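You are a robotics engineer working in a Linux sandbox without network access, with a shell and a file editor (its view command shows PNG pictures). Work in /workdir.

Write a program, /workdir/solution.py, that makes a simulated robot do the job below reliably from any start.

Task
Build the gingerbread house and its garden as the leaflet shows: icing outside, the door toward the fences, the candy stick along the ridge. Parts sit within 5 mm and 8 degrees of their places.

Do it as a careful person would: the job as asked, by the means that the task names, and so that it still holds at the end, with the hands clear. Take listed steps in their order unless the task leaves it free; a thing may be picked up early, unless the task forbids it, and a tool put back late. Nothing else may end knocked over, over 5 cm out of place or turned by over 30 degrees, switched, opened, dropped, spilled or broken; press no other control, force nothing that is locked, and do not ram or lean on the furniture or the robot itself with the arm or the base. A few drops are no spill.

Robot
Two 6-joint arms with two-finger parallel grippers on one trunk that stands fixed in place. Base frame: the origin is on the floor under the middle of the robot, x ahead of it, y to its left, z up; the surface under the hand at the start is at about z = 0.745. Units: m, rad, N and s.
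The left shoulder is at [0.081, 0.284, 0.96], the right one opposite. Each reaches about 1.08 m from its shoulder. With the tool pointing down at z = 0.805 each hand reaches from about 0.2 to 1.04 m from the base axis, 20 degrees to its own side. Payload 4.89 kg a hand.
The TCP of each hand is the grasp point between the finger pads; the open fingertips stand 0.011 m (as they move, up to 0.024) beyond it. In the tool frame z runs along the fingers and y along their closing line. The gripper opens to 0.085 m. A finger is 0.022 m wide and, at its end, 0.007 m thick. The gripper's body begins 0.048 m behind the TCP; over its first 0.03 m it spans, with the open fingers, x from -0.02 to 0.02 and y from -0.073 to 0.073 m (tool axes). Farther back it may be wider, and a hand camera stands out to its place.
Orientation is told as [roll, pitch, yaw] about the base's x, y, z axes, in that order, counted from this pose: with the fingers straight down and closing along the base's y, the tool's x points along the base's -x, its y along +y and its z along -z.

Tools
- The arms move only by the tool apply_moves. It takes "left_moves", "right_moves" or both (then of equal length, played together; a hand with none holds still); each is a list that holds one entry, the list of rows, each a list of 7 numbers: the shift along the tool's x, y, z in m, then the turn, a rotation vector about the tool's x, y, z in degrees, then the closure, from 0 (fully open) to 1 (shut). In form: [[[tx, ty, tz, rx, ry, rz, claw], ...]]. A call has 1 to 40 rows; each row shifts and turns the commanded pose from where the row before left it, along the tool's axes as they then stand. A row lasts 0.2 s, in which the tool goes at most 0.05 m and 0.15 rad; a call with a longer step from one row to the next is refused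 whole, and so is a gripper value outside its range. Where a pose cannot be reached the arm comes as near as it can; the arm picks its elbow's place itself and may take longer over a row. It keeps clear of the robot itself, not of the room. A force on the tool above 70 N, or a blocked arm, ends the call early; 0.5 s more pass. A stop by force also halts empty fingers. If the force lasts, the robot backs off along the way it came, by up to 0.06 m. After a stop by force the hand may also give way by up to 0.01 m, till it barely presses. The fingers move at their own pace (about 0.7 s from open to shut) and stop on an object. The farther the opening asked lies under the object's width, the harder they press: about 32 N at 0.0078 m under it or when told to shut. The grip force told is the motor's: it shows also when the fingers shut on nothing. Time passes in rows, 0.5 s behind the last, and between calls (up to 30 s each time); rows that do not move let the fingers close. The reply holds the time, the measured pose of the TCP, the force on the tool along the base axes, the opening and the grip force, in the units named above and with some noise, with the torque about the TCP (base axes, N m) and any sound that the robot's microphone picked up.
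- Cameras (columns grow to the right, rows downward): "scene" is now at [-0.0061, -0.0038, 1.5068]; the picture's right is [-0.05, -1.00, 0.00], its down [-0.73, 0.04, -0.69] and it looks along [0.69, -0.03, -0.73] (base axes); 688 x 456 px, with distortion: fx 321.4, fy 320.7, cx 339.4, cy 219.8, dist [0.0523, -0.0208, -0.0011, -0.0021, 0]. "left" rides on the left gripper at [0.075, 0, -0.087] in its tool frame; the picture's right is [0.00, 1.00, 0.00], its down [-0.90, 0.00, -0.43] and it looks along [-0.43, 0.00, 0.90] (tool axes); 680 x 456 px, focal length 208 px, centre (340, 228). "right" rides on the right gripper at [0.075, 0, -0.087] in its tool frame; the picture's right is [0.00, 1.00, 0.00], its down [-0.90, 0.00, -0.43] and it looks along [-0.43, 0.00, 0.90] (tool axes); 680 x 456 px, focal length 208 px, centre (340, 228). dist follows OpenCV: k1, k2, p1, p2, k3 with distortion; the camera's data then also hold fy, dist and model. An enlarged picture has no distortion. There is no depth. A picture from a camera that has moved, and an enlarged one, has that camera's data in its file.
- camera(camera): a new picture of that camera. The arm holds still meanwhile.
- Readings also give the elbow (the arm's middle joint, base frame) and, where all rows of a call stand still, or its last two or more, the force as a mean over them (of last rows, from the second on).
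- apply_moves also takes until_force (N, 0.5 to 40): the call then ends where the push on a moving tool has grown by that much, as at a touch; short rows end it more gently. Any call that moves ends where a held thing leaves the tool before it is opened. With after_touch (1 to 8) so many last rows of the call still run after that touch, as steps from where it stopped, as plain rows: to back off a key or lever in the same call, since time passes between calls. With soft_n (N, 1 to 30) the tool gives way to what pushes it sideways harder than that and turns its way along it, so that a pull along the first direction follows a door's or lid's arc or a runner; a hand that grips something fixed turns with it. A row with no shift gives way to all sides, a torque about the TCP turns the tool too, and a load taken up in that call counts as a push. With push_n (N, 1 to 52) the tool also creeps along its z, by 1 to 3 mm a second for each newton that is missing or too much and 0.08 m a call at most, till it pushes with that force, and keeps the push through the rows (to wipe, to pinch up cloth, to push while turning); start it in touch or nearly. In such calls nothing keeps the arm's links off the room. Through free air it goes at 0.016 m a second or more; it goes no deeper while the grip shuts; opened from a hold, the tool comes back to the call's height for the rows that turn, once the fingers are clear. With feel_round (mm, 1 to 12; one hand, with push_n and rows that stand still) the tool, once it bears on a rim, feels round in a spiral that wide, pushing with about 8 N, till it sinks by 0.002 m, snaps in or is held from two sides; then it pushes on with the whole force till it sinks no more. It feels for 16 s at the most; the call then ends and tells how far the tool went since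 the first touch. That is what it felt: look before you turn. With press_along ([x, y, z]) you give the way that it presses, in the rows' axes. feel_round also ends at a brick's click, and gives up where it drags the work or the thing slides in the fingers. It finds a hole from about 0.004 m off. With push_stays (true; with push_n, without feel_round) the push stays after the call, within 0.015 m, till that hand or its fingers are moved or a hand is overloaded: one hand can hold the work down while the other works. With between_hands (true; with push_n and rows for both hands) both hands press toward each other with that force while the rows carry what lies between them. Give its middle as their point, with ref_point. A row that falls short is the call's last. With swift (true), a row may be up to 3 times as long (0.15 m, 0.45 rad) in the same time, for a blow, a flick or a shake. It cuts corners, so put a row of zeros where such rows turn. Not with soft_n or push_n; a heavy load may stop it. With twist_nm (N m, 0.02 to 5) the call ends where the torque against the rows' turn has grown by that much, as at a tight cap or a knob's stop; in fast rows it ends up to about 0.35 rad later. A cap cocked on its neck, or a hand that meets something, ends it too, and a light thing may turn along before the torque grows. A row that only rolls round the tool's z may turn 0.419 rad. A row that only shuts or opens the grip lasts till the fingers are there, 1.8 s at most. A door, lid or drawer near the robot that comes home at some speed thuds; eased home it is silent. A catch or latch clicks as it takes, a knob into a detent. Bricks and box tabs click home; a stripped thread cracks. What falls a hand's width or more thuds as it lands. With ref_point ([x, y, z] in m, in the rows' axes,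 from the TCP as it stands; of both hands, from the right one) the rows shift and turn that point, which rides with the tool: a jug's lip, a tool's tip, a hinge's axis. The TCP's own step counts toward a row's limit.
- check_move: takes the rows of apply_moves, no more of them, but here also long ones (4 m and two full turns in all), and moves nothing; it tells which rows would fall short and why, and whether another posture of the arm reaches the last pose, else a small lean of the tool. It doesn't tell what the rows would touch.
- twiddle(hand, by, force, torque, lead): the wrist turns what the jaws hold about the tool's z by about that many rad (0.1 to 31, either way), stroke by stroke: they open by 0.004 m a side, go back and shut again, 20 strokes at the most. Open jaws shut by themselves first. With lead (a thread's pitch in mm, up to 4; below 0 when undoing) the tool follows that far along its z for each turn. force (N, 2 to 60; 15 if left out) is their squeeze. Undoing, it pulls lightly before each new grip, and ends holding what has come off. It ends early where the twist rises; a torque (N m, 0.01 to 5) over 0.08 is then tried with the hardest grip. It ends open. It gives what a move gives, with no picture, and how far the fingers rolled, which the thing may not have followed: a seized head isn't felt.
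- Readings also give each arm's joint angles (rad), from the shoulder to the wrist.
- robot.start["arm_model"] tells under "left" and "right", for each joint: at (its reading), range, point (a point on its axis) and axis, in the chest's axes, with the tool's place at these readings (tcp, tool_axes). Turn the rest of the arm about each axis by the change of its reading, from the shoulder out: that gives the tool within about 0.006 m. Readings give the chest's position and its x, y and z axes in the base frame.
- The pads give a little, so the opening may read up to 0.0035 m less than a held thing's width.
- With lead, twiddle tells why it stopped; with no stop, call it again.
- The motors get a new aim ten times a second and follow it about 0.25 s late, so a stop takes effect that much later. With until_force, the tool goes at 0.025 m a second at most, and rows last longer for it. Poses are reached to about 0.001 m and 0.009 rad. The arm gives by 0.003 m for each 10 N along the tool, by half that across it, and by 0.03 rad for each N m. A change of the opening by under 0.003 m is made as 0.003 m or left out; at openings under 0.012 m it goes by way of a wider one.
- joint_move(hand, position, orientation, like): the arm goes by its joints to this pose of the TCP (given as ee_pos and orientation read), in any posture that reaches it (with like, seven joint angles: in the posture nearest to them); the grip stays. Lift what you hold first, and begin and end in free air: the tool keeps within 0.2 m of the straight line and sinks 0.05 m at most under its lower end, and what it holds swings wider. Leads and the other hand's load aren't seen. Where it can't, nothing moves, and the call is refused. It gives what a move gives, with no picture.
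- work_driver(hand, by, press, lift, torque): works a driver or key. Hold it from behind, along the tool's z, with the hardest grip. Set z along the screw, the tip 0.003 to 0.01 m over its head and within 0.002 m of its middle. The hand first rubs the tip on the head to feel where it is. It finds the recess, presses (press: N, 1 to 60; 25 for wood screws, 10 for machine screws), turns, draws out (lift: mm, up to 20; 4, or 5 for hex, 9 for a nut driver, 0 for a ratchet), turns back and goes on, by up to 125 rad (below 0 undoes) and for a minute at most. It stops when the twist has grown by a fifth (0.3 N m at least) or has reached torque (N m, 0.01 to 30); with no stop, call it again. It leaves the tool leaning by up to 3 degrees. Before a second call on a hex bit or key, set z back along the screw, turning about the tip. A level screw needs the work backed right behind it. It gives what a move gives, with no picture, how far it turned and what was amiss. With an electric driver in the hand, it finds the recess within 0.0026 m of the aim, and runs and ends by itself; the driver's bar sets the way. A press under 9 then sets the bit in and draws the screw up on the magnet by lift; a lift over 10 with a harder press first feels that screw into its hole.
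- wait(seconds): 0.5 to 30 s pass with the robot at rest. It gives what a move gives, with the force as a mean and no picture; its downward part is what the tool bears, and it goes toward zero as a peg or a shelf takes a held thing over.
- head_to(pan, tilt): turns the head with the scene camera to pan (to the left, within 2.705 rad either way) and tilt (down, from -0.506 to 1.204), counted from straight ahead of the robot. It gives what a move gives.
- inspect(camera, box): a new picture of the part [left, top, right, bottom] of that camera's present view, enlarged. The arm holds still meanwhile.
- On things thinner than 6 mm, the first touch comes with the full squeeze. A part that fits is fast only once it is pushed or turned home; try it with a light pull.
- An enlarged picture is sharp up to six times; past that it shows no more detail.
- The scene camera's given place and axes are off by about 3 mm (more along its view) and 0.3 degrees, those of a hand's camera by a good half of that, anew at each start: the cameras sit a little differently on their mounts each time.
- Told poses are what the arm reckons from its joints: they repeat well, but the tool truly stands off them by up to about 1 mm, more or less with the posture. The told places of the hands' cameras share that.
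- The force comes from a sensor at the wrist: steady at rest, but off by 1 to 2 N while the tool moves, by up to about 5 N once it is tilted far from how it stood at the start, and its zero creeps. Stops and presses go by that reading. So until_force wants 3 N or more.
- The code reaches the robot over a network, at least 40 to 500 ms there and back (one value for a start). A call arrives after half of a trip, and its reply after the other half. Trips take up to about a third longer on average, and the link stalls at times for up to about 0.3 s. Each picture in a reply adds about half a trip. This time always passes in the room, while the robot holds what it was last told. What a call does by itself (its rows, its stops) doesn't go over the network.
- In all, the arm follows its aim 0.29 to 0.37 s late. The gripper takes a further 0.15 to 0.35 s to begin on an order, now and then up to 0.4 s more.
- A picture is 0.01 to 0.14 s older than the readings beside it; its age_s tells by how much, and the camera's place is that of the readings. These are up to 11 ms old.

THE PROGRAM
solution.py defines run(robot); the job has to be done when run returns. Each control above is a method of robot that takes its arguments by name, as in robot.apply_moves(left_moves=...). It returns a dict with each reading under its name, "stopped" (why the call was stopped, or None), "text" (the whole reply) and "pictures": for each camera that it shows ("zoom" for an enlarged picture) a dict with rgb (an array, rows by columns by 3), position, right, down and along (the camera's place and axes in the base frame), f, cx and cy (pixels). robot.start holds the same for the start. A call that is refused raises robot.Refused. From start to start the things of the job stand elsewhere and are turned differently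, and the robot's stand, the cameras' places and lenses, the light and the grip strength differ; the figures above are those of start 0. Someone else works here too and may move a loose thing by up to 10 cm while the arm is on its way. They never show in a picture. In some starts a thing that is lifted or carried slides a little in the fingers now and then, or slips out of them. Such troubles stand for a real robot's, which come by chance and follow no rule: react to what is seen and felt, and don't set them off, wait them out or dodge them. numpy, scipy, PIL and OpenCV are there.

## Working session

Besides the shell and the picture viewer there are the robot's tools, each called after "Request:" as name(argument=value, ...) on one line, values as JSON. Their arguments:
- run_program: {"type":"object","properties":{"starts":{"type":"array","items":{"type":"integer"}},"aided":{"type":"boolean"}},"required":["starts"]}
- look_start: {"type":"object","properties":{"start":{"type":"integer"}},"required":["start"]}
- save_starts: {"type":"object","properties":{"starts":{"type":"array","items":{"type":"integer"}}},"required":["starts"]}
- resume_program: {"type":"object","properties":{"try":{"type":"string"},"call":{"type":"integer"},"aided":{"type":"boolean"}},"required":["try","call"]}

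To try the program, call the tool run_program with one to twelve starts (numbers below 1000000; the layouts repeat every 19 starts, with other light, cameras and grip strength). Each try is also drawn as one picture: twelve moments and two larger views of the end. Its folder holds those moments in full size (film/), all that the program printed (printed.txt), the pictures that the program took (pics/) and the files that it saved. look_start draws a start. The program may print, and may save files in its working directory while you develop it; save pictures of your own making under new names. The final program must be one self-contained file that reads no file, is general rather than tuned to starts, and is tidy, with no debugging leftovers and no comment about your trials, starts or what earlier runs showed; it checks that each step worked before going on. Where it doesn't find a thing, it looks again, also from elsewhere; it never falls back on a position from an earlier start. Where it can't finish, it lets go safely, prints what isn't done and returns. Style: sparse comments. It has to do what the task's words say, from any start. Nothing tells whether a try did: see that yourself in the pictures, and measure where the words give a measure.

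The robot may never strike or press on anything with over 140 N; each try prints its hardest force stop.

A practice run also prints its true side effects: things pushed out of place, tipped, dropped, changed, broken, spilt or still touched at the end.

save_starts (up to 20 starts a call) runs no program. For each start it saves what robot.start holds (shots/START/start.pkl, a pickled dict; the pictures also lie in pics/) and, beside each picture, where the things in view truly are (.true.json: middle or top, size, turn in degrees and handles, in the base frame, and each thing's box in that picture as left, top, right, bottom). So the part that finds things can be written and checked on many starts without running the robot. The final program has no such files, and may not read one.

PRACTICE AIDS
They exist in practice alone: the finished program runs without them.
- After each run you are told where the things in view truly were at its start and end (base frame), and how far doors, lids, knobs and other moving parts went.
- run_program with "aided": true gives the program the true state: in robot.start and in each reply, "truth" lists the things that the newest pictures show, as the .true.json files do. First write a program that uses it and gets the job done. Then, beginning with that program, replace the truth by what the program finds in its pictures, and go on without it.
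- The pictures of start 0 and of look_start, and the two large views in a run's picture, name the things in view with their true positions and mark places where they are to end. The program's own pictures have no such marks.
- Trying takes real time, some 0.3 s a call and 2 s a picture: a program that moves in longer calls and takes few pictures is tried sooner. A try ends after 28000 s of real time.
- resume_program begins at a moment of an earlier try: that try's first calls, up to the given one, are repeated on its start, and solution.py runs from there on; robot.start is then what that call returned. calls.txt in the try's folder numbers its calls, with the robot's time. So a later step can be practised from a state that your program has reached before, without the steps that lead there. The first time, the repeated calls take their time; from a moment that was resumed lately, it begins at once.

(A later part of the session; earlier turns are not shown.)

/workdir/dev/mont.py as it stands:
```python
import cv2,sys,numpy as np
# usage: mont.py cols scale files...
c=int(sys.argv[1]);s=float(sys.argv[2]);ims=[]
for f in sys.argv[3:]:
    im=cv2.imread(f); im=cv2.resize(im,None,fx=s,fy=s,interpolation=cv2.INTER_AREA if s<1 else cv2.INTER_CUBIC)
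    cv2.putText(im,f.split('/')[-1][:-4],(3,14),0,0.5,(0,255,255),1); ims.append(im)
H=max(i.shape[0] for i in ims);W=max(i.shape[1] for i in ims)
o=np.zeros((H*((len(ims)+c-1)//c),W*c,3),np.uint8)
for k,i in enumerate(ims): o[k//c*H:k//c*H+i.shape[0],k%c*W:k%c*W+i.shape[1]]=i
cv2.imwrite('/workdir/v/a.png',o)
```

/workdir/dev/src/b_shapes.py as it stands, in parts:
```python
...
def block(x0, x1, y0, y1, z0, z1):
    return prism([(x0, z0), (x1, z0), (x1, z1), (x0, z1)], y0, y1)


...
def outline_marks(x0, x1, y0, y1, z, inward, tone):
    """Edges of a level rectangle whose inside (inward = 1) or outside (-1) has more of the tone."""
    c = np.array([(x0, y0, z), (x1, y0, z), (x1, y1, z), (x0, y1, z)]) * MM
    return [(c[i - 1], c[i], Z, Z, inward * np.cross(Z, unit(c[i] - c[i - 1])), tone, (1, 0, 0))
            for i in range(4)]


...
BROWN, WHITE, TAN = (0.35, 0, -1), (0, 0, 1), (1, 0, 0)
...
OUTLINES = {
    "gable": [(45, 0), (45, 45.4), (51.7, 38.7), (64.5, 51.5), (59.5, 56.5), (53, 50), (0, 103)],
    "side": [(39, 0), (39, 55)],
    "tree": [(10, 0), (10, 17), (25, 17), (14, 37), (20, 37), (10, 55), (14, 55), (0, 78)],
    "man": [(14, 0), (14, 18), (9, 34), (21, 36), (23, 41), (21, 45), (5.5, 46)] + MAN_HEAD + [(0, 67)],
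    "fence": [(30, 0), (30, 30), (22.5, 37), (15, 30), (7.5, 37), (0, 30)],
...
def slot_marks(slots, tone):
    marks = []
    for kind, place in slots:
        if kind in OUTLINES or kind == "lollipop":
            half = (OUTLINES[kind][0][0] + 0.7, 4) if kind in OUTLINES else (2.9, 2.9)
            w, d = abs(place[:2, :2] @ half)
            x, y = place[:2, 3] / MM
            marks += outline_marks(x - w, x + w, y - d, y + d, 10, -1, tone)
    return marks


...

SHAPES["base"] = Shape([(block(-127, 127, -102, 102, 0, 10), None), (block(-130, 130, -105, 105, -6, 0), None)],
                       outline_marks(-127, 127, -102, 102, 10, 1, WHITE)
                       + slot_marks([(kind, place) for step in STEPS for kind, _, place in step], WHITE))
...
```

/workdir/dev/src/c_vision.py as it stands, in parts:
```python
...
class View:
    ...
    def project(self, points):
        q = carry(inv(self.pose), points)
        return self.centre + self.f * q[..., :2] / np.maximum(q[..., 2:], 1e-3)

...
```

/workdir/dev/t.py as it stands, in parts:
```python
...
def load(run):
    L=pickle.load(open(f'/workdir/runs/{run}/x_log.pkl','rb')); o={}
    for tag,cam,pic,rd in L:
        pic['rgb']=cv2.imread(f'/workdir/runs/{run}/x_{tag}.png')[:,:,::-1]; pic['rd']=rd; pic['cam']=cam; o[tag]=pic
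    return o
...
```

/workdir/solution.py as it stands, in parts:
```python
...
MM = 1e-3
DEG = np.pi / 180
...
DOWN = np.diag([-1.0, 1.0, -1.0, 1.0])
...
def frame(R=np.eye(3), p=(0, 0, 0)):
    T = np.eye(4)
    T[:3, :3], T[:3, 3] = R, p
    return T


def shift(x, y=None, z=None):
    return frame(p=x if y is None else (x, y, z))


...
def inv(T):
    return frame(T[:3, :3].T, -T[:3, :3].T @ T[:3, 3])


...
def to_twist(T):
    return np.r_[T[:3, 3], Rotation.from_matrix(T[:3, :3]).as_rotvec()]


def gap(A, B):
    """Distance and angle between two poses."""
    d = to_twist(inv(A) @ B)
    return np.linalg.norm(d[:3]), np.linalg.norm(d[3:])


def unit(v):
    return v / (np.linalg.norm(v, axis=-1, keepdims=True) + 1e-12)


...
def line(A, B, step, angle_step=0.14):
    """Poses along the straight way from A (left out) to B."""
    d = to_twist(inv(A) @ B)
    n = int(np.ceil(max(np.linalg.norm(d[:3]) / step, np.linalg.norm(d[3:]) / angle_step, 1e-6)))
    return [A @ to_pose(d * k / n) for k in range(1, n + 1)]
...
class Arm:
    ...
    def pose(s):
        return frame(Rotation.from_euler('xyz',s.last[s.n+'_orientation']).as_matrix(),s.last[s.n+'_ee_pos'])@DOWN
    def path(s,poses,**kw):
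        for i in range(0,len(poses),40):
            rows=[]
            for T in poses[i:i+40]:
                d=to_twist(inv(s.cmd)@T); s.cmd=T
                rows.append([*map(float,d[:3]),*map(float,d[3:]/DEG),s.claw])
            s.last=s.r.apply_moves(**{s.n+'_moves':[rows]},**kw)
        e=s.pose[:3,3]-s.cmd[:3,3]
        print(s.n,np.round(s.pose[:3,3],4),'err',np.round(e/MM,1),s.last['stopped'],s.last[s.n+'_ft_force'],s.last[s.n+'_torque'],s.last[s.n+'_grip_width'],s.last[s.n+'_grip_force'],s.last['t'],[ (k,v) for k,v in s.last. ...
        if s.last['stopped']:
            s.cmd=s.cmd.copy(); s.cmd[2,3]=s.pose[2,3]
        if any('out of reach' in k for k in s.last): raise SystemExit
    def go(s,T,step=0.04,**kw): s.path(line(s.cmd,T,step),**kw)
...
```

View /workdir/start0/pics/000_scene.png

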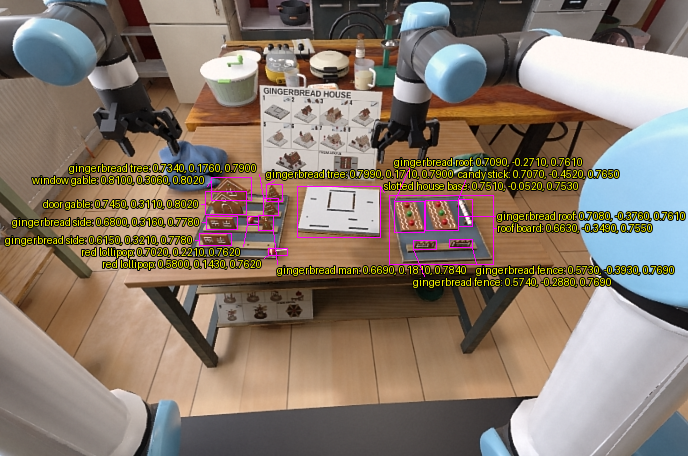

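```bash
cd /workdir; R=runs/007_start0; python3 dev/mont.py 3 0.66 $R/x_gable_pre.png $R/x_gable_own.png $R/x_side_own.png $R/x_tree_own.png $R/x_man_own.png $R/x_fence_own.png $R/x_roof_own.png $R/x_candy_own.png $R/x_lolli0.png $R/x_gable.png $R/x_tree.png $R/x_roof.png
```

```text
(no output)
```

View /workdir/v/a.png

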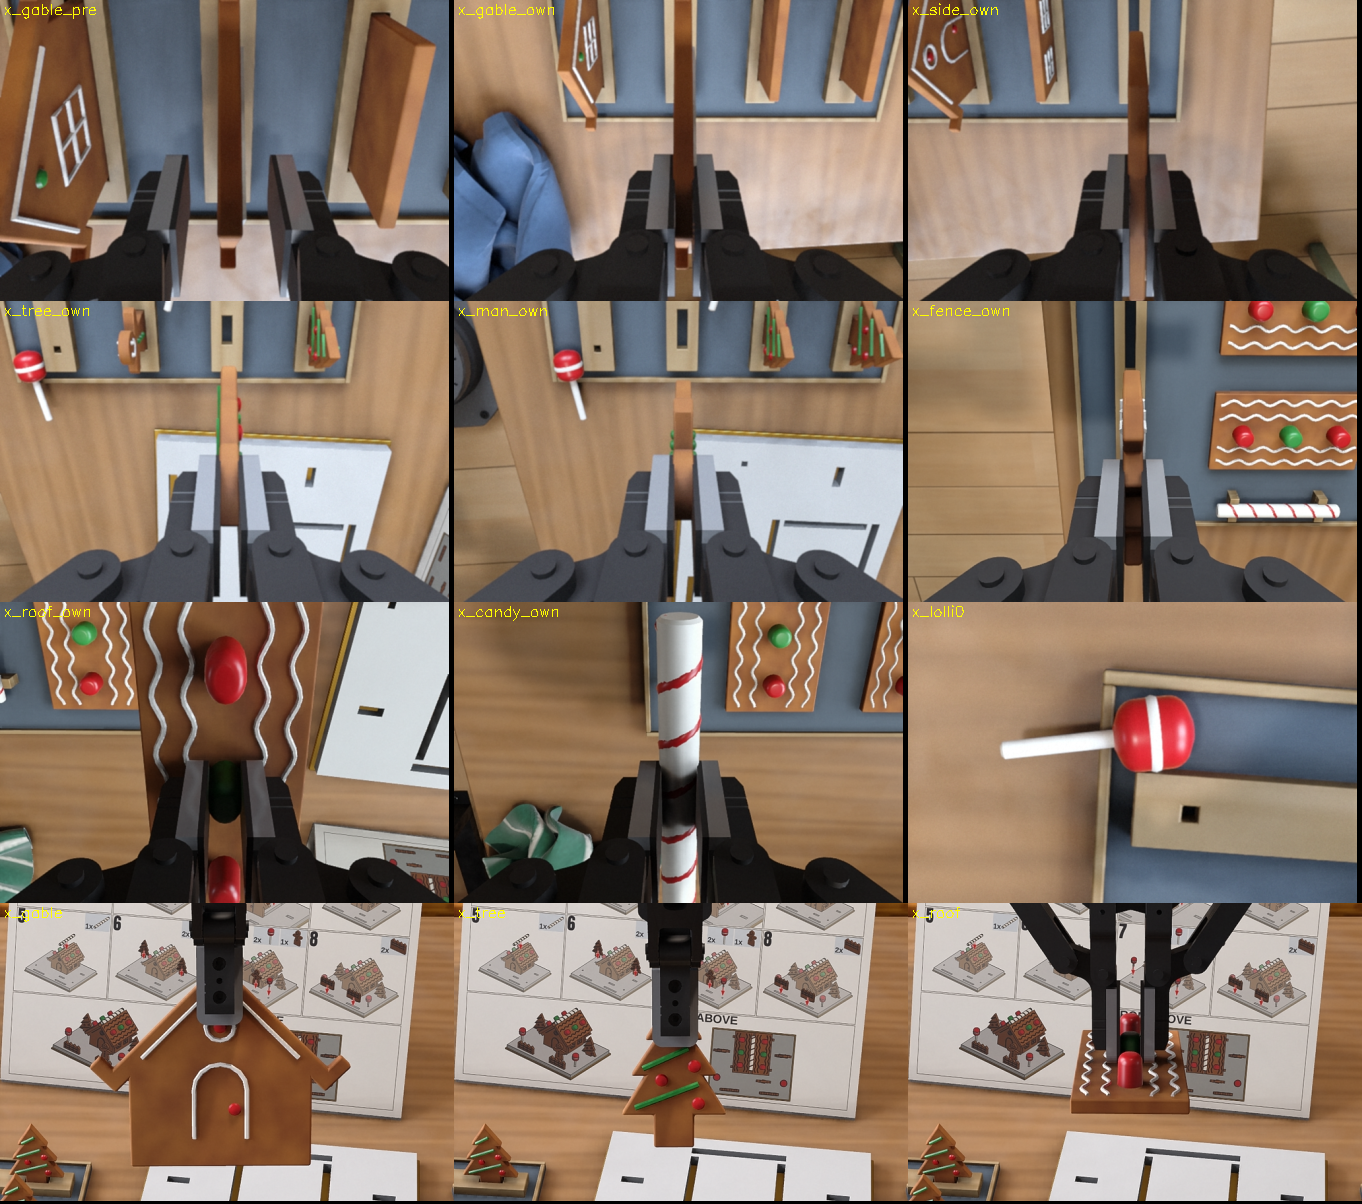

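```bash
cd /workdir; python3 - <<'E'
import pickle,numpy as np
s=pickle.load(open('shots/0/start.pkl','rb'))
for h in ('left','right'):
    m=s['arm_model'][h]
    print(h); 
    for k,v in m.items():
        if isinstance(v,list) and isinstance(v[0],dict):
            for j in v: print('  ',j)
        else: print(' ',k,v)
print([k for k in s])
print(s['text'][:1500])
E
head -c 1500 runs/007_start0/log.txt; head -20 runs/007_start0/calls.txt; ls -la --time-style=full-iso runs/007_start0 | head -8;  ls -la --time-style=full-iso runs/007_start0/pics | head -40
```

```text
left
  at [-0.15062, 0.11292, 0.0, 1.5776, 1.69157, 1.5708, -0.15062]
  range [[-2.96706, 2.96706], [-1.65806, 1.95477], [0.0, 0.0], [0.03491, 2.86234], [-1.15192, 4.76475], [-2.96706, 2.96706], [-3.05433, 3.05433]]
  point [[0.06, 0.42, 0.0], [0.0807, 0.2836, 0.0], [0.0807, 0.2836, 0.0], [0.1084, 0.4203, 0.4223], [0.4932, 0.4787, 0.3754], [0.5123, 0.3531, 0.3754], [0.6112, 0.3682, 0.2755]]
  axis [[0.0, 0.0, -1.0], [-0.1501, 0.9887, 0.0], [0.0, 0.0, 0.0], [-0.1501, 0.9887, 0.0], [0.1501, -0.9887, 0.0], [0.9887, 0.1501, 0.0009], [-0.0008, -0.0002, 1.0]]
  slides [False, False, False, False, False, False, False]
  tcp [0.6113, 0.3682, 0.1335]
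  tool_axes [[-1.0, -0.0001, -0.0008], [-0.0001, 1.0, 0.0002], [0.0008, 0.0002, -1.0]]
right
  at [0.18169, 0.23405, 0.0, 1.52053, 1.75406, 1.57027, 0.18099]
  range [[-2.96706, 2.96706], [-1.65806, 1.95477], [0.0, 0.0], [0.03491, 2.86234], [-1.15192, 4.76475], [-2.96706, 2.96706], [-3.05433, 3.05433]]
  point [[0.06, -0.42, 0.0], [0.0351, -0.2843, 0.0], [0.0351, -0.2843, 0.0], [0.1557, -0.3953, 0.4134], [0.5348, -0.3256, 0.3417], [0.5118, -0.2007, 0.3417], [0.6101, -0.1826, 0.2417]]
  axis [[0.0, 0.0, 1.0], [-0.1808, 0.9835, 0.0], [0.0, 0.0, 0.0], [-0.1808, 0.9835, 0.0], [0.1808, -0.9835, 0.0], [-0.9835, -0.1808, 0.0006], [-0.0007, 0.0004, -1.0]]
  slides [False, False, False, False, False, False, False]
  tcp [0.61, -0.1825, 0.0996]
  tool_axes [[-1.0, -0.0007, 0.0007], [-0.0007, 1.0, 0.0005], [-0.0007, 0.0004, -1.0]]
['stopped', 'text', 't', 'left_ee_pos', 'left_orientation', 'left_ft_force', 'left_torque', 'left_grip_width', 'left_grip_force', 'left_joint angles', 'left_elbow', 'right_ee_pos', 'right_orientation', 'right_ft_force', 'right_torque', 'right_grip_width', 'right_grip_force', 'right_joint angles', 'right_elbow', 'chest position', 'chest axes', 'head pan, tilt', 'pictures', 'arm_model']
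t: 0.0
left_ee_pos: [0.6115, 0.3682, 1.0935]
left_orientation: [0.0, 0.0, 0.0]
left_ft_force: [0.0, 0.0, 0.0]
left_torque: [0.0, 0.0, 0.0]
left_grip_width: 0.0852
left_grip_force: 0.0
left_joint angles: [-0.15, 0.113, 0.0, 1.578, 1.691, 1.571, -0.15]
left_elbow: [0.109, 0.4201, 1.382]
right_ee_pos: [0.6098, -0.1827, 1.0596]
right_orientation: [0.0, 0.0, 0.0]
right_ft_force: [0.0, 0.0, 0.0]
right_torque: [0.0, 0.0, 0.0]
right_grip_width: 0.0852
right_grip_force: 0.1
right_joint angles: [0.182, 0.234, 0.0, 1.52, 1.754, 1.571, 0.182]
right_elbow: [0.156, -0.395, 1.373]
chest position: [0.0, -0.0001, 0.9599]
chest axes: [[1.0, -0.0002, 0.0], [0.0002, 1.0, 0.0], [0.0, 0.0, 1.0]]
head pan, tilt: [-0.047, 0.813]
right [ 0.5001 -0.5006  1.0492] err [ 0.1 -0.6 -0.8] None [-0.1, 0.3, 0.2] [-0.06, 0.0, 0.03] 0.0852 0.0 5.0 []
left [0.7452 0.3107 0.9805] err [ 0.2 -0.3  0.5] None [-0.3, -0.1, 0.0] [0.01, -0.04, 0.0] 0.0256 0.1 8.3 []
left [0.7451 0.3109 0.8495] err [ 0.1 -0.1 -0.5] None [0.1, -0.1, 0.4] [0.02, -0.01, 0.01] 0.0256 0.1 10.8 []
left [0.745  0.3109 0.8499] err [ 0.  -0.1 -0.1] None [-0.2, -0.2, -0.1] [0.05, -0.05, 0.01] 0.006 30.4 13.5 []
left [0.745  0.3109 0.8499] err [ 0.  -0.1 -0.1] None [0.0, -0.3, 0.4] [0.05, 0.0, 0.01] 0.006 30.4 15.0 []
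left [0.7448 0.311  0.8699] err [-0.2  0.  -0.1] None [-0.2, 0.3, -1.6] [-0.04, -0.02, -0.02] 0.006 30.5 17.8 []
left [0.745  0.311  0.9803] err [0.  0.  0.3] None [0.3, 0.0, -0.5] [0.01, 0.04, -0.01] 0.006 30.2 19.6 []
left [5.1990e-01 1.0000e-04 1.0501e+00] err [-0.1  0.1  0.1] None [0.4, -0.1, -0.5] [0.02, 0.06, 0.01] 0.006 30.4 23.5 []
left [ 4.7030e-01 -4.0000e-04  1.2126e+00] err [0.1 0.3 0.3] None [1.6, 0.0, -0.7] [0.02, 0.22, -0.02] 0.006 30.1 25.6 []
left [5.1970e-01 6.0000e-04 1.0498e+00] err [-0.3  0.6 -0.2] None [-0.1, 0.3, -0.1] [-0.02, -0.02, 0.01] 0.006 30.3 28.4 []
left [0.7451 0.3113 0.98  ] err [ 0.1  0.3 -0. ] None [0.0, -0.4, -0.6] [0.06, 0.0, -0.01] 0.006 30.9 31.6 []
left [0.7449 0.3111 0.8704] err [-0.1  0.1  0.4] None [0.6, -0.4, 0.0] [0.07, 0.08, 0.02] 0.006 30.7 33.4 []
left [0.745  0.3112 0.8499] err [0.  0.2 2.9] stopped in row 8 (left hand): the force on the tool changed by as much as was asked; the command1 1.4 s head_to
2 1.8 s camera
3 5.0 s apply_moves
4 8.3 s apply_moves
5 10.8 s apply_moves
6 11.3 s inspect
7 13.5 s apply_moves
8 15.0 s apply_moves
9 15.5 s inspect
10 17.8 s apply_moves
11 19.6 s apply_moves
12 20.1 s inspect
13 23.5 s apply_moves
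14 25.6 s apply_moves
15 26.1 s inspect
16 28.4 s apply_moves
17 31.6 s apply_moves
18 33.4 s apply_moves
19 36.2 s apply_moves
20 37.9 s apply_moves
total 15104
drwxr-xr-x  4 agent agent    4096 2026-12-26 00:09:25.433963590 +0000 .
drwxr-xr-x 11 agent agent    4096 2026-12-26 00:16:20.497945858 +0000 ..
-rw-r--r--  1 agent agent    2947 1970-01-01 00:00:00.000000000 +0000 calls.txt
drwxr-xr-x  2 agent agent    4096 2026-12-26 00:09:25.421963591 +0000 film
-rw-r--r--  1 agent agent 1819859 1970-01-01 00:00:00.000000000 +0000 film.png
-rw-r--r--  1 agent agent   14016 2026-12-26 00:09:06.674266495 +0000 log.txt
drwxr-xr-x  2 agent agent    4096 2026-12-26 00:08:50.993618069 +0000 pics
total 13884
drwxr-xr-x 2 agent agent   4096 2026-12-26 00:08:50.993618069 +0000 .
drwxr-xr-x 4 agent agent   4096 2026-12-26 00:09:25.433963590 +0000 ..
-rw-r--r-- 1 agent agent    197 1970-01-01 00:00:00.000000000 +0000 000_left.json
-rw-r--r-- 1 agent agent 450170 1970-01-01 00:00:00.000000000 +0000 000_left.png
-rw-r--r-- 1 agent agent    193 1970-01-01 00:00:00.000000000 +0000 000_right.json
-rw-r--r-- 1 agent agent 427485 1970-01-01 00:00:00.000000000 +0000 000_right.png
-rw-r--r-- 1 agent agent    280 1970-01-01 00:00:00.000000000 +0000 000_scene.json
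-rw-r--r-- 1 agent agent 459799 1970-01-01 00:00:00.000000000 +0000 000_scene.png
-rw-r--r-- 1 agent agent    277 1970-01-01 00:00:00.000000000 +0000 002_scene.json
-rw-r--r-- 1 agent agent 469397 1970-01-01 00:00:00.000000000 +0000 002_scene.png
-rw-r--r-- 1 agent agent    198 1970-01-01 00:00:00.000000000 +0000 007_zoom.json
-rw-r--r-- 1 agent agent 415897 1970-01-01 00:00:00.000000000 +0000 007_zoom.png
-rw-r--r-- 1 agent agent    198 1970-01-01 00:00:00.000000000 +0000 011_zoom.json
-rw-r--r-- 1 agent agent 417643 1970-01-01 00:00:00.000000000 +0000 011_zoom.png
-rw-r--r-- 1 agent agent    199 1970-01-01 00:00:00.000000000 +0000 015_zoom.json
-rw-r--r-- 1 agent agent 417627 1970-01-01 00:00:00.000000000 +0000 015_zoom.png
-rw-r--r-- 1 agent agent    197 1970-01-01 00:00:00.000000000 +0000 019_zoom.json
-rw-r--r-- 1 agent agent 437674 1970-01-01 00:00:00.000000000 +0000 019_zoom.png
-rw-r--r-- 1 agent agent    193 1970-01-01 00:00:00.000000000 +0000 031_zoom.json
-rw-r--r-- 1 agent agent 412479 1970-01-01 00:00:00.000000000 +0000 031_zoom.png
-rw-r--r-- 1 agent agent    192 1970-01-01 00:00:00.000000000 +0000 034_zoom.json
-rw-r--r-- 1 agent agent 412717 1970-01-01 00:00:00.000000000 +0000 034_zoom.png
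-rw-r--r-- 1 agent agent    194 1970-01-01 00:00:00.000000000 +0000 038_zoom.json
-rw-r--r-- 1 agent agent 408622 1970-01-01 00:00:00.000000000 +0000 038_zoom.png
-rw-r--r-- 1 agent agent    198 1970-01-01 00:00:00.000000000 +0000 042_zoom.json
-rw-r--r-- 1 agent agent 433937 1970-01-01 00:00:00.000000000 +0000 042_zoom.png
-rw-r--r-- 1 agent agent    201 1970-01-01 00:00:00.000000000 +0000 054_zoom.json
-rw-r--r-- 1 agent agent 414290 1970-01-01 00:00:00.000000000 +0000 054_zoom.png
-rw-r--r-- 1 agent agent    201 1970-01-01 00:00:00.000000000 +0000 058_zoom.json
-rw-r--r-- 1 agent agent 411864 1970-01-01 00:00:00.000000000 +0000 058_zoom.png
-rw-r--r-- 1 agent agent    200 1970-01-01 00:00:00.000000000 +0000 062_zoom.json
-rw-r--r-- 1 agent agent 418119 1970-01-01 00:00:00.000000000 +0000 062_zoom.png
-rw-r--r-- 1 agent agent    198 1970-01-01 00:00:00.000000000 +0000 066_zoom.json
-rw-r--r-- 1 agent agent 444304 1970-01-01 00:00:00.000000000 +0000 066_zoom.png
-rw-r--r-- 1 agent agent    199 1970-01-01 00:00:00.000000000 +0000 078_zoom.json
-rw-r--r-- 1 agent agent 418219 1970-01-01 00:00:00.000000000 +0000 078_zoom.png
-rw-r--r-- 1 agent agent    198 1970-01-01 00:00:00.000000000 +0000 081_zoom.json
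-rw-r--r-- 1 agent agent 415616 1970-01-01 00:00:00.000000000 +0000 081_zoom.png
-rw-r--r-- 1 agent agent    200 1970-01-01 00:00:00.000000000 +0000 085_zoom.json
```

```bash
cd /workdir; python3 - <<'E'
import json,glob
for s in range(19):
    th={}
    for f in glob.glob(f'shots/{s}/pics/*.true.json'):
        for t in json.load(open(f))['things']:
            th[(t['name'],tuple(t['centre']))]=t
    names=set(k[0] for k in th)
    out=[]
    for (n,c),t in th.items():
        if 'gingerbread' in n or 'gable' in n and 'board' not in n or 'candy' in n: continue
        out.append(f"{n[:13]} {c[0]:.3f},{c[1]:.3f},{c[2]:.3f} y{t['yaw']:.0f} t{t['tilt']}")
    print(s,' | '.join(sorted(out)))
E
python3 dev/mont.py 4 0.5 shots/{1,2,4,5,6,8,9,14}/pics/000_scene.png
```

```text
0 red lollipop 0.580,0.143,0.762 y-174 t93 | red lollipop 0.702,0.221,0.762 y159 t93 | roof board 0.663,-0.349,0.755 y-90 t0 | slotted house 0.751,-0.052,0.753 y-98 t0
1 gable board 0.650,0.245,0.753 y-90 t0 | red lollipop 0.530,-0.013,0.756 y61 t93 | red lollipop 0.629,0.106,0.756 y-83 t93 | slotted house 0.701,-0.058,0.753 y-93 t0
2 gable board 0.650,0.245,0.753 y-90 t0 | red lollipop 0.555,0.205,0.780 y-90 t0 | red lollipop 0.706,0.086,0.756 y-59 t93 | slotted house 0.733,-0.051,0.753 y-90 t0
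3 gable board 0.700,0.195,0.753 y-90 t0 | red lollipop 0.578,-0.002,0.756 y68 t93 | red lollipop 0.605,0.155,0.780 y-90 t0 | slotted house 0.742,-0.105,0.753 y93 t0
4 gable board 0.655,0.263,0.753 y-88 t0 | red lollipop 0.580,0.195,0.763 y39 t94 | red lollipop 0.604,0.112,0.756 y95 t93 | slotted house 0.591,-0.052,0.753 y89 t0
5 red lollipop 0.515,0.209,0.756 y85 t93 | red lollipop 0.674,0.173,0.756 y-154 t93 | roof board 0.669,-0.262,0.755 y-83 t0 | slotted house 0.623,0.012,0.753 y177 t0
6 gable board 0.673,0.264,0.753 y-87 t0 | red lollipop 0.570,0.183,0.764 y-126 t97 | red lollipop 0.687,0.157,0.762 y-148 t93 | slotted house 0.753,-0.065,0.753 y-92 t0
7 gable board 0.703,0.191,0.753 y-94 t0 | red lollipop 0.605,0.159,0.780 y-94 t0 | red lollipop 0.629,0.112,0.762 y4 t93 | slotted house 0.744,-0.119,0.753 y-90 t0
8 gable board 0.650,0.245,0.753 y-90 t0 | red lollipop 0.500,0.104,0.756 y-140 t93 | red lollipop 0.656,0.113,0.762 y172 t93 | slotted house 0.646,-0.031,0.753 y4 t0
9 gable board 0.700,0.195,0.753 y-90 t0 | red lollipop 0.575,0.077,0.762 y158 t93 | red lollipop 0.621,0.142,0.763 y115 t95 | slotted house 0.756,-0.078,0.753 y179 t0
10 red lollipop 0.591,0.148,0.763 y77 t95 | red lollipop 0.671,0.150,0.762 y161 t93 | roof board 0.650,-0.345,0.755 y-90 t0 | slotted house 0.683,-0.063,0.753 y-16 t0
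11 red lollipop 0.569,0.075,0.756 y102 t93 | red lollipop 0.589,0.132,0.780 y-88 t0 | roof board 0.682,-0.354,0.755 y-92 t0 | slotted house 0.643,-0.058,0.753 y172 t0
12 gable board 0.701,0.206,0.753 y-88 t0 | red lollipop 0.557,0.132,0.756 y-173 t93 | red lollipop 0.580,0.054,0.756 y-59 t93 | slotted house 0.725,-0.107,0.753 y-177 t0
13 red lollipop 0.538,0.019,0.756 y170 t93 | red lollipop 0.663,0.089,0.762 y-141 t93 | roof board 0.634,-0.398,0.755 y-85 t0 | slotted house 0.716,-0.121,0.753 y-3 t0
14 gable board 0.650,0.145,0.753 y-90 t0 | red lollipop 0.515,-0.019,0.756 y117 t93 | red lollipop 0.536,0.109,0.764 y-44 t89 | slotted house 0.757,-0.158,0.753 y-90 t0
15 gable board 0.670,0.261,0.753 y-89 t0 | red lollipop 0.493,0.123,0.756 y-6 t93 | red lollipop 0.553,0.161,0.762 y-7 t93 | slotted house 0.701,-0.057,0.753 y3 t0
16 red lollipop 0.607,0.211,0.762 y-156 t93 | red lollipop 0.749,0.155,0.756 y78 t93 | roof board 0.713,-0.298,0.755 y-91 t0 | slotted house 0.694,-0.019,0.753 y-90 t0
17 red lollipop 0.608,0.114,0.756 y-89 t93 | red lollipop 0.721,0.184,0.762 y-2 t93 | roof board 0.683,-0.361,0.755 y-87 t0 | slotted house 0.725,-0.050,0.753 y-90 t0
18 red lollipop 0.501,0.246,0.756 y150 t93 | red lollipop 0.593,0.174,0.758 y7 t98 | roof board 0.620,-0.307,0.755 y-84 t0 | slotted house 0.687,-0.016,0.753 y-89 t0
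```

View /workdir/v/a.png

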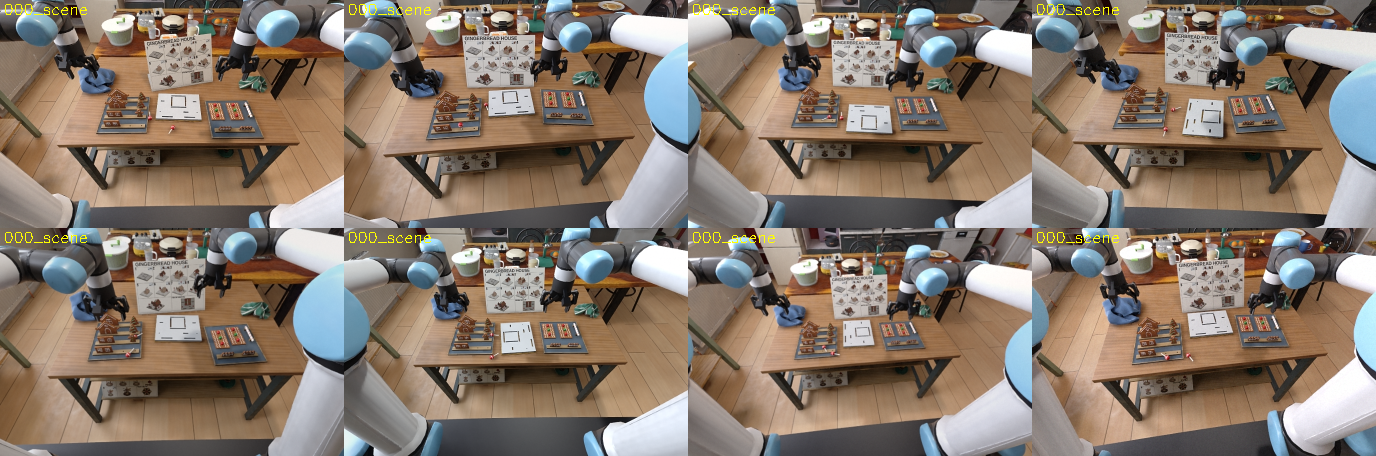

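```bash
cd /workdir; python3 - <<'E'
import re
f='dev/src/b_shapes.py'; s=open(f).read()
s=s.replace("half = (OUTLINES[kind][0][0] + 0.7, 4) if kind in OUTLINES else (2.9, 2.9)","half = (OUTLINES[kind][0][0] + 0.5, 3.8) if kind in OUTLINES else (2.75, 2.75)")
s=s.replace("outline_marks(-127, 127, -102, 102, 10, 1, WHITE)","outline_marks(-126.4, 126.4, -101.3, 101.3, 10, 1, WHITE)")
s=s.replace("block(-127, 127, -102, 102, 0, 10)","block(-126.4, 126.4, -101.3, 101.3, 0, 10)")
open(f,'w').write(s)
E
cat > dev/src/d_arm.py <<'E'


# ---------------------------------------------------------------- an arm

UPPER_ARM, FOREARM, WRIST_ASIDE, WRIST_LINK, HAND = 0.425, 0.392, 0.134, 0.1, 0.242
STRETCH, SPIN, OPEN = 0.811, 2.98, 0.085


class Trouble(Exception):
    """A step did not go as planned."""


class Arm:
    """A posture is the wrist's place, then its pitch, its sideways bend and its spin."""

    def __init__(self, robot, name):
        self.robot, self.name = robot, name
        self.side = 1 if name == "left" else -1
        self.shoulder = np.array([0.06, 0.42 * self.side, 0.96])
        self.home = shift(0.42, 0.52 * self.side, 1.08) @ DOWN
        self.read(robot.start)
        self.aim, self.opening = self.pose, OPEN
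        self.load, self.hold = None, None

    def read(self, reply):
        angles, position = reply[self.name + "_orientation"], reply[self.name + "_ee_pos"]
        self.pose = frame(Rotation.from_euler("xyz", angles).as_matrix(), position) @ DOWN
        self.width = reply[self.name + "_grip_width"]
        self.force = np.array(reply[self.name + "_ft_force"])

    def axes(self, wrist):
        x, y, _ = wrist - self.shoulder
        pan = np.arctan2(y, x) + self.side * np.arcsin(min(WRIST_ASIDE / np.hypot(x, y), 1))
        return np.array([np.cos(pan), np.sin(pan), 0]), np.array([-np.sin(pan), np.cos(pan), 0])

    def posture(self, T):
        x, z = T[:3, 0], T[:3, 2]
        wrist = T[:3, 3] - HAND * z
        out, across = self.axes(wrist)
        link = unit(np.cross(z, across))
        return np.r_[wrist, np.arctan2(-link[2], link @ out), np.arccos(np.clip(z @ across, -1, 1)),
                     np.arctan2(x @ np.cross(link, z), -x @ link)]

    def pose_of(self, q):
        out, across = self.axes(q[:3])
        link = np.cos(q[3]) * out - np.sin(q[3]) * Z
        z = np.cos(q[4]) * across + np.sin(q[4]) * np.cross(across, link)
        x = np.sin(q[5]) * np.cross(link, z) - np.cos(q[5]) * link
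        return frame(np.c_[x, np.cross(z, x), z], q[:3] + HAND * z)

    def span(self, q):
        """From the shoulder to the forearm's end: outward and upward."""
        v = q[:3] - self.shoulder
        return np.array([v @ self.axes(q[:3])[0] - WRIST_LINK * np.cos(q[3]), v[2] + WRIST_LINK * np.sin(q[3])])

    def spare(self, T):
        """Reach to spare at a pose; negative where the arm cannot take it."""
        q = self.posture(T)
        span = self.span(q)
        if abs(q[5]) > SPIN or not 0.3 < q[4] < 2.8 or not -2.0 < q[3] < 1.1 or span[0] < 0.2:
            return -1.0
        return STRETCH - np.linalg.norm(span)

    def drawn_in(self, q, spare=0.002):
        """The posture, moved toward the shoulder as far as the reach asks."""
        q = q.copy()
        for _ in range(3):
            out, up = self.span(q)
            excess = out - np.sqrt(max((STRETCH - spare) ** 2 - up ** 2, 0.1))
            q[:3] -= max(excess, 0) * unit((q[:3] - self.shoulder) * (1, 1, 0))
        return q

    def links(self, T):
        """Ends and radius of each link from the elbow to the hand."""
        q = self.posture(T)
        out, across = self.axes(q[:3])
        inward, span = -self.side * across, self.span(q)
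        reach = min(np.linalg.norm(span), STRETCH)
        lean = np.arctan2(*span) - np.arccos((UPPER_ARM ** 2 + reach ** 2 - FOREARM ** 2) / (2 * UPPER_ARM * reach))
        elbow = self.shoulder + UPPER_ARM * (np.sin(lean) * out + np.cos(lean) * Z)
        end = self.shoulder + span[0] * out + span[1] * Z
        knee = end + WRIST_ASIDE * inward
        link, z = unit(q[:3] - knee), T[:3, 2]
        return [(elbow, end, 0.05), (end - 0.03 * inward, knee, 0.046), (knee - 0.03 * link, q[:3], 0.046),
                (q[:3] - 0.03 * z, q[:3] + 0.1 * z, 0.042)]

    def follow(self, poses, **options):
        """Plays the poses as rows; tells whether a stop ended them early."""
        claw = float(np.clip(1 - self.opening / OPEN, 0, 1))
        for k in range(0, len(poses), 40):
            way = [self.aim] + poses[k:k + 40]
            steps = [to_twist(inv(a) @ b) for a, b in zip(way, way[1:])]
            rows = [[*map(float, d[:3]), *map(float, d[3:] / DEG), claw] for d in steps]
            self.reply = self.robot.apply_moves(**{self.name + "_moves": [rows]}, **options)
            self.read(self.reply)
            log(self, options)  # DEV
            distance, angle = gap(way[-1], self.pose)
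            if self.reply["stopped"] or options.get("push_n"):
                self.aim = self.nearest(way)
                return bool(self.reply["stopped"])
            if any("out of reach" in key for key in self.reply) or distance > 0.008 or angle > 0.05:
                self.aim = self.pose
                raise Trouble("the arm fell short")
            self.aim = way[-1]
        return False

    def nearest(self, way):
        """The commanded pose after a stop: on the way, as far as the tool got."""
        fine = way[:1] + [T for a, b in zip(way, way[1:]) for T in line(a, b, 0.2 * MM, 0.002)]
        best = min(fine, key=lambda T: gap(T, self.pose) @ np.array([1, 0.05]))
        distance, angle = gap(best, self.pose)
        if angle > 0.02:
            return self.pose
        return best if distance < 0.002 else frame(best[:3, :3], self.pose[:3, 3])

    def go(self, T, step=0.04, **options):
        return self.follow(line(self.aim, T, step), **options)

    def grip(self, opening):
        self.opening = opening
        self.follow([self.aim])

    def sweep(self, postures):
        """Poses along straight lines between postures, short enough for rows."""
        poses = []
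        for a, b in zip(postures, postures[1:]):
            fine = [self.pose_of(a + (b - a) * t) for t in np.linspace(0, 1, 7)]
            worst = np.max([gap(A, B) for A, B in zip(fine, fine[1:])], axis=0) * 6
            n = int(max(worst / (0.042, 0.13))) + 1
            poses += [self.pose_of(a + (b - a) * k / n) for k in range(1, n + 1)]
        return poses
E
cat > dev/src/a0_dev.py <<'E'
E
rm dev/src/a0_dev.py
cat > dev/devlib.py <<'E'


import pickle, time
PICS = []
def note(*a):
    with np.printoptions(precision=2, suppress=True, linewidth=200):
        print(*a, file=open('log.txt', 'a'))
def fmt(T):
    d = to_twist(T); return np.r_[d[:3] / MM, d[3:] / DEG]
def log(arm, options):
    r = arm.reply
    extra = [(k, v) for k, v in r.items() if not k.startswith(('left_', 'right_', 'left j', 'right j', 'chest', 'head')) and k not in ('t', 'text', 'stopped', 'pictures', 'truth')]
    note('   ', r['t'], arm.name[0], arm.pose[:3, 3] / MM, 'F', arm.force, 'w %.1f' % (arm.width / MM), 'g', r[arm.name + '_grip_force'], options or '', r['stopped'] or '', extra or '')
def keep(tag, pic, **more):
    d = dict(pic); cv2.imwrite(f'x_{tag}.png', d.pop('rgb')[:, :, ::-1])
    PICS.append((tag, more.pop('cam', None), d, more)); pickle.dump(PICS, open('x_log.pkl', 'wb'))
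E
cat > dev/ex4.py <<'E'
def run(robot):
    arms=[Arm(robot,n) for n in ('left','right')]
    for a in arms: a.follow(a.sweep([a.posture(a.aim),a.posture(a.home)]))
    robot.head_to(pan=0,tilt=0.85)
    pic=robot.camera(camera='scene')['pictures']['scene']; keep('s',pic)
    v=View(pic)
    for k,y in enumerate((0.33,-0.05,-0.43)):
        pts=np.array([(x,y+d,z) for x in (0.42,0.97) for d in (-0.21,0.21) for z in (0.745,)])
        uv=v.project(pts); c=(uv.min(0)+uv.max(0))/2; h=max((uv.max(0)-uv.min(0))/v.size/2)*v.size
        keep(f't{k}',robot.inspect(camera='scene',box=[int(b) for b in np.r_[c-h,c+h]])['pictures']['zoom'])
    pts=np.array([(x,y,z) for x in (0.42,1.1) for y in (-0.6,0.55) for z in (0.745,1.05)])
    uv=v.project(pts); c=(uv.min(0)+uv.max(0))/2; h=min(0.5,max((uv.max(0)-uv.min(0))/v.size/2))*v.size
    c=np.clip(c,h,v.size-h)
    keep('w',robot.inspect(camera='scene',box=[int(b) for b in np.r_[c-h,c+h]])['pictures']['zoom'])
E
cat dev/src/*.py dev/devlib.py dev/ex4.py > solution.py
cat > dev/t2.py <<'E'
exec(open('/workdir/dev/t.py').read())
class Rb: pass
rb=Rb(); rb.start=pickle.load(open('/workdir/shots/0/start.pkl','rb'))
o=load('007_start0')
for k,p in list(o.items())[::3]:
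    for h in ('left','right'):
        a=Arm(rb,h); a.read(p['rd']); q=a.posture(a.pose); j=p['rd'][h+'_joint angles']
        print(k,h,q[3:],np.array([j[1]+j[3]-j[4],j[5],j[6]]),gap(a.pose_of(q),a.pose),a.links(a.pose)[0][0]-p['rd'][h+'_elbow'])
E
python3 dev/t2.py | head -12
```

```text
s left [-0.    1.57  0.15] [ 0.    1.57 -0.15] (np.float64(0.0), np.float64(6.722924538033683e-17)) [-0.    0.01  0.  ]
s right [-0.    1.57  0.18] [0.   1.57 0.18] (np.float64(2.7755575615628914e-17), np.float64(6.123233995736766e-17)) [ 0.   -0.01  0.  ]
gable_own left [-0.    1.57 -1.46] [0.   1.57 1.46] (np.float64(1.1102230246251565e-16), np.float64(6.498417846051013e-17)) [ 0.    0.01 -0.  ]
gable_own right [-0.    1.57 -0.48] [ 0.    1.57 -0.48] (np.float64(0.0), np.float64(8.264918249852337e-17)) [-0.   -0.01 -0.  ]
side_grip left [ 0.    1.57 -1.43] [0.   1.57 1.43] (np.float64(1.1102230246251565e-16), np.float64(6.481880333533825e-17)) [0.   0.01 0.  ]
side_grip right [-0.    1.57 -0.48] [ 0.    1.57 -0.48] (np.float64(0.0), np.float64(6.123233995736765e-17)) [-0.   -0.01 -0.  ]
tree_pre left [-0.    1.57  1.49] [-0.    1.57 -1.49] (np.float64(0.0), np.float64(5.2483699751243983e-17)) [0.   0.01 0.  ]
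tree_pre right [-0.    1.57 -0.48] [ 0.    1.57 -0.48] (np.float64(0.0), np.float64(6.123233995736766e-17)) [-0.   -0.01 -0.  ]
tree left [0.36 1.76 1.11] [ 0.35  1.39 -1.11] (np.float64(2.229584728193206e-16), np.float64(1.5876394762451163e-16)) [ 0.    0.01 -0.  ]
tree right [-0.    1.57 -0.48] [ 0.    1.57 -0.48] (np.float64(0.0), np.float64(6.123233995736766e-17)) [-0.   -0.01  0.  ]
man_own left [-0.    1.57  1.48] [-0.    1.57 -1.48] (np.float64(1.1443916996305594e-16), np.float64(1.0117661545752015e-16)) [ 0.    0.01 -0.  ]
man_own right [-0.    1.57 -0.48] [ 0.    1.57 -0.48] (np.float64(0.0), np.float64(8.264918249852337e-17)) [-0.   -0.01 -0.  ]
```

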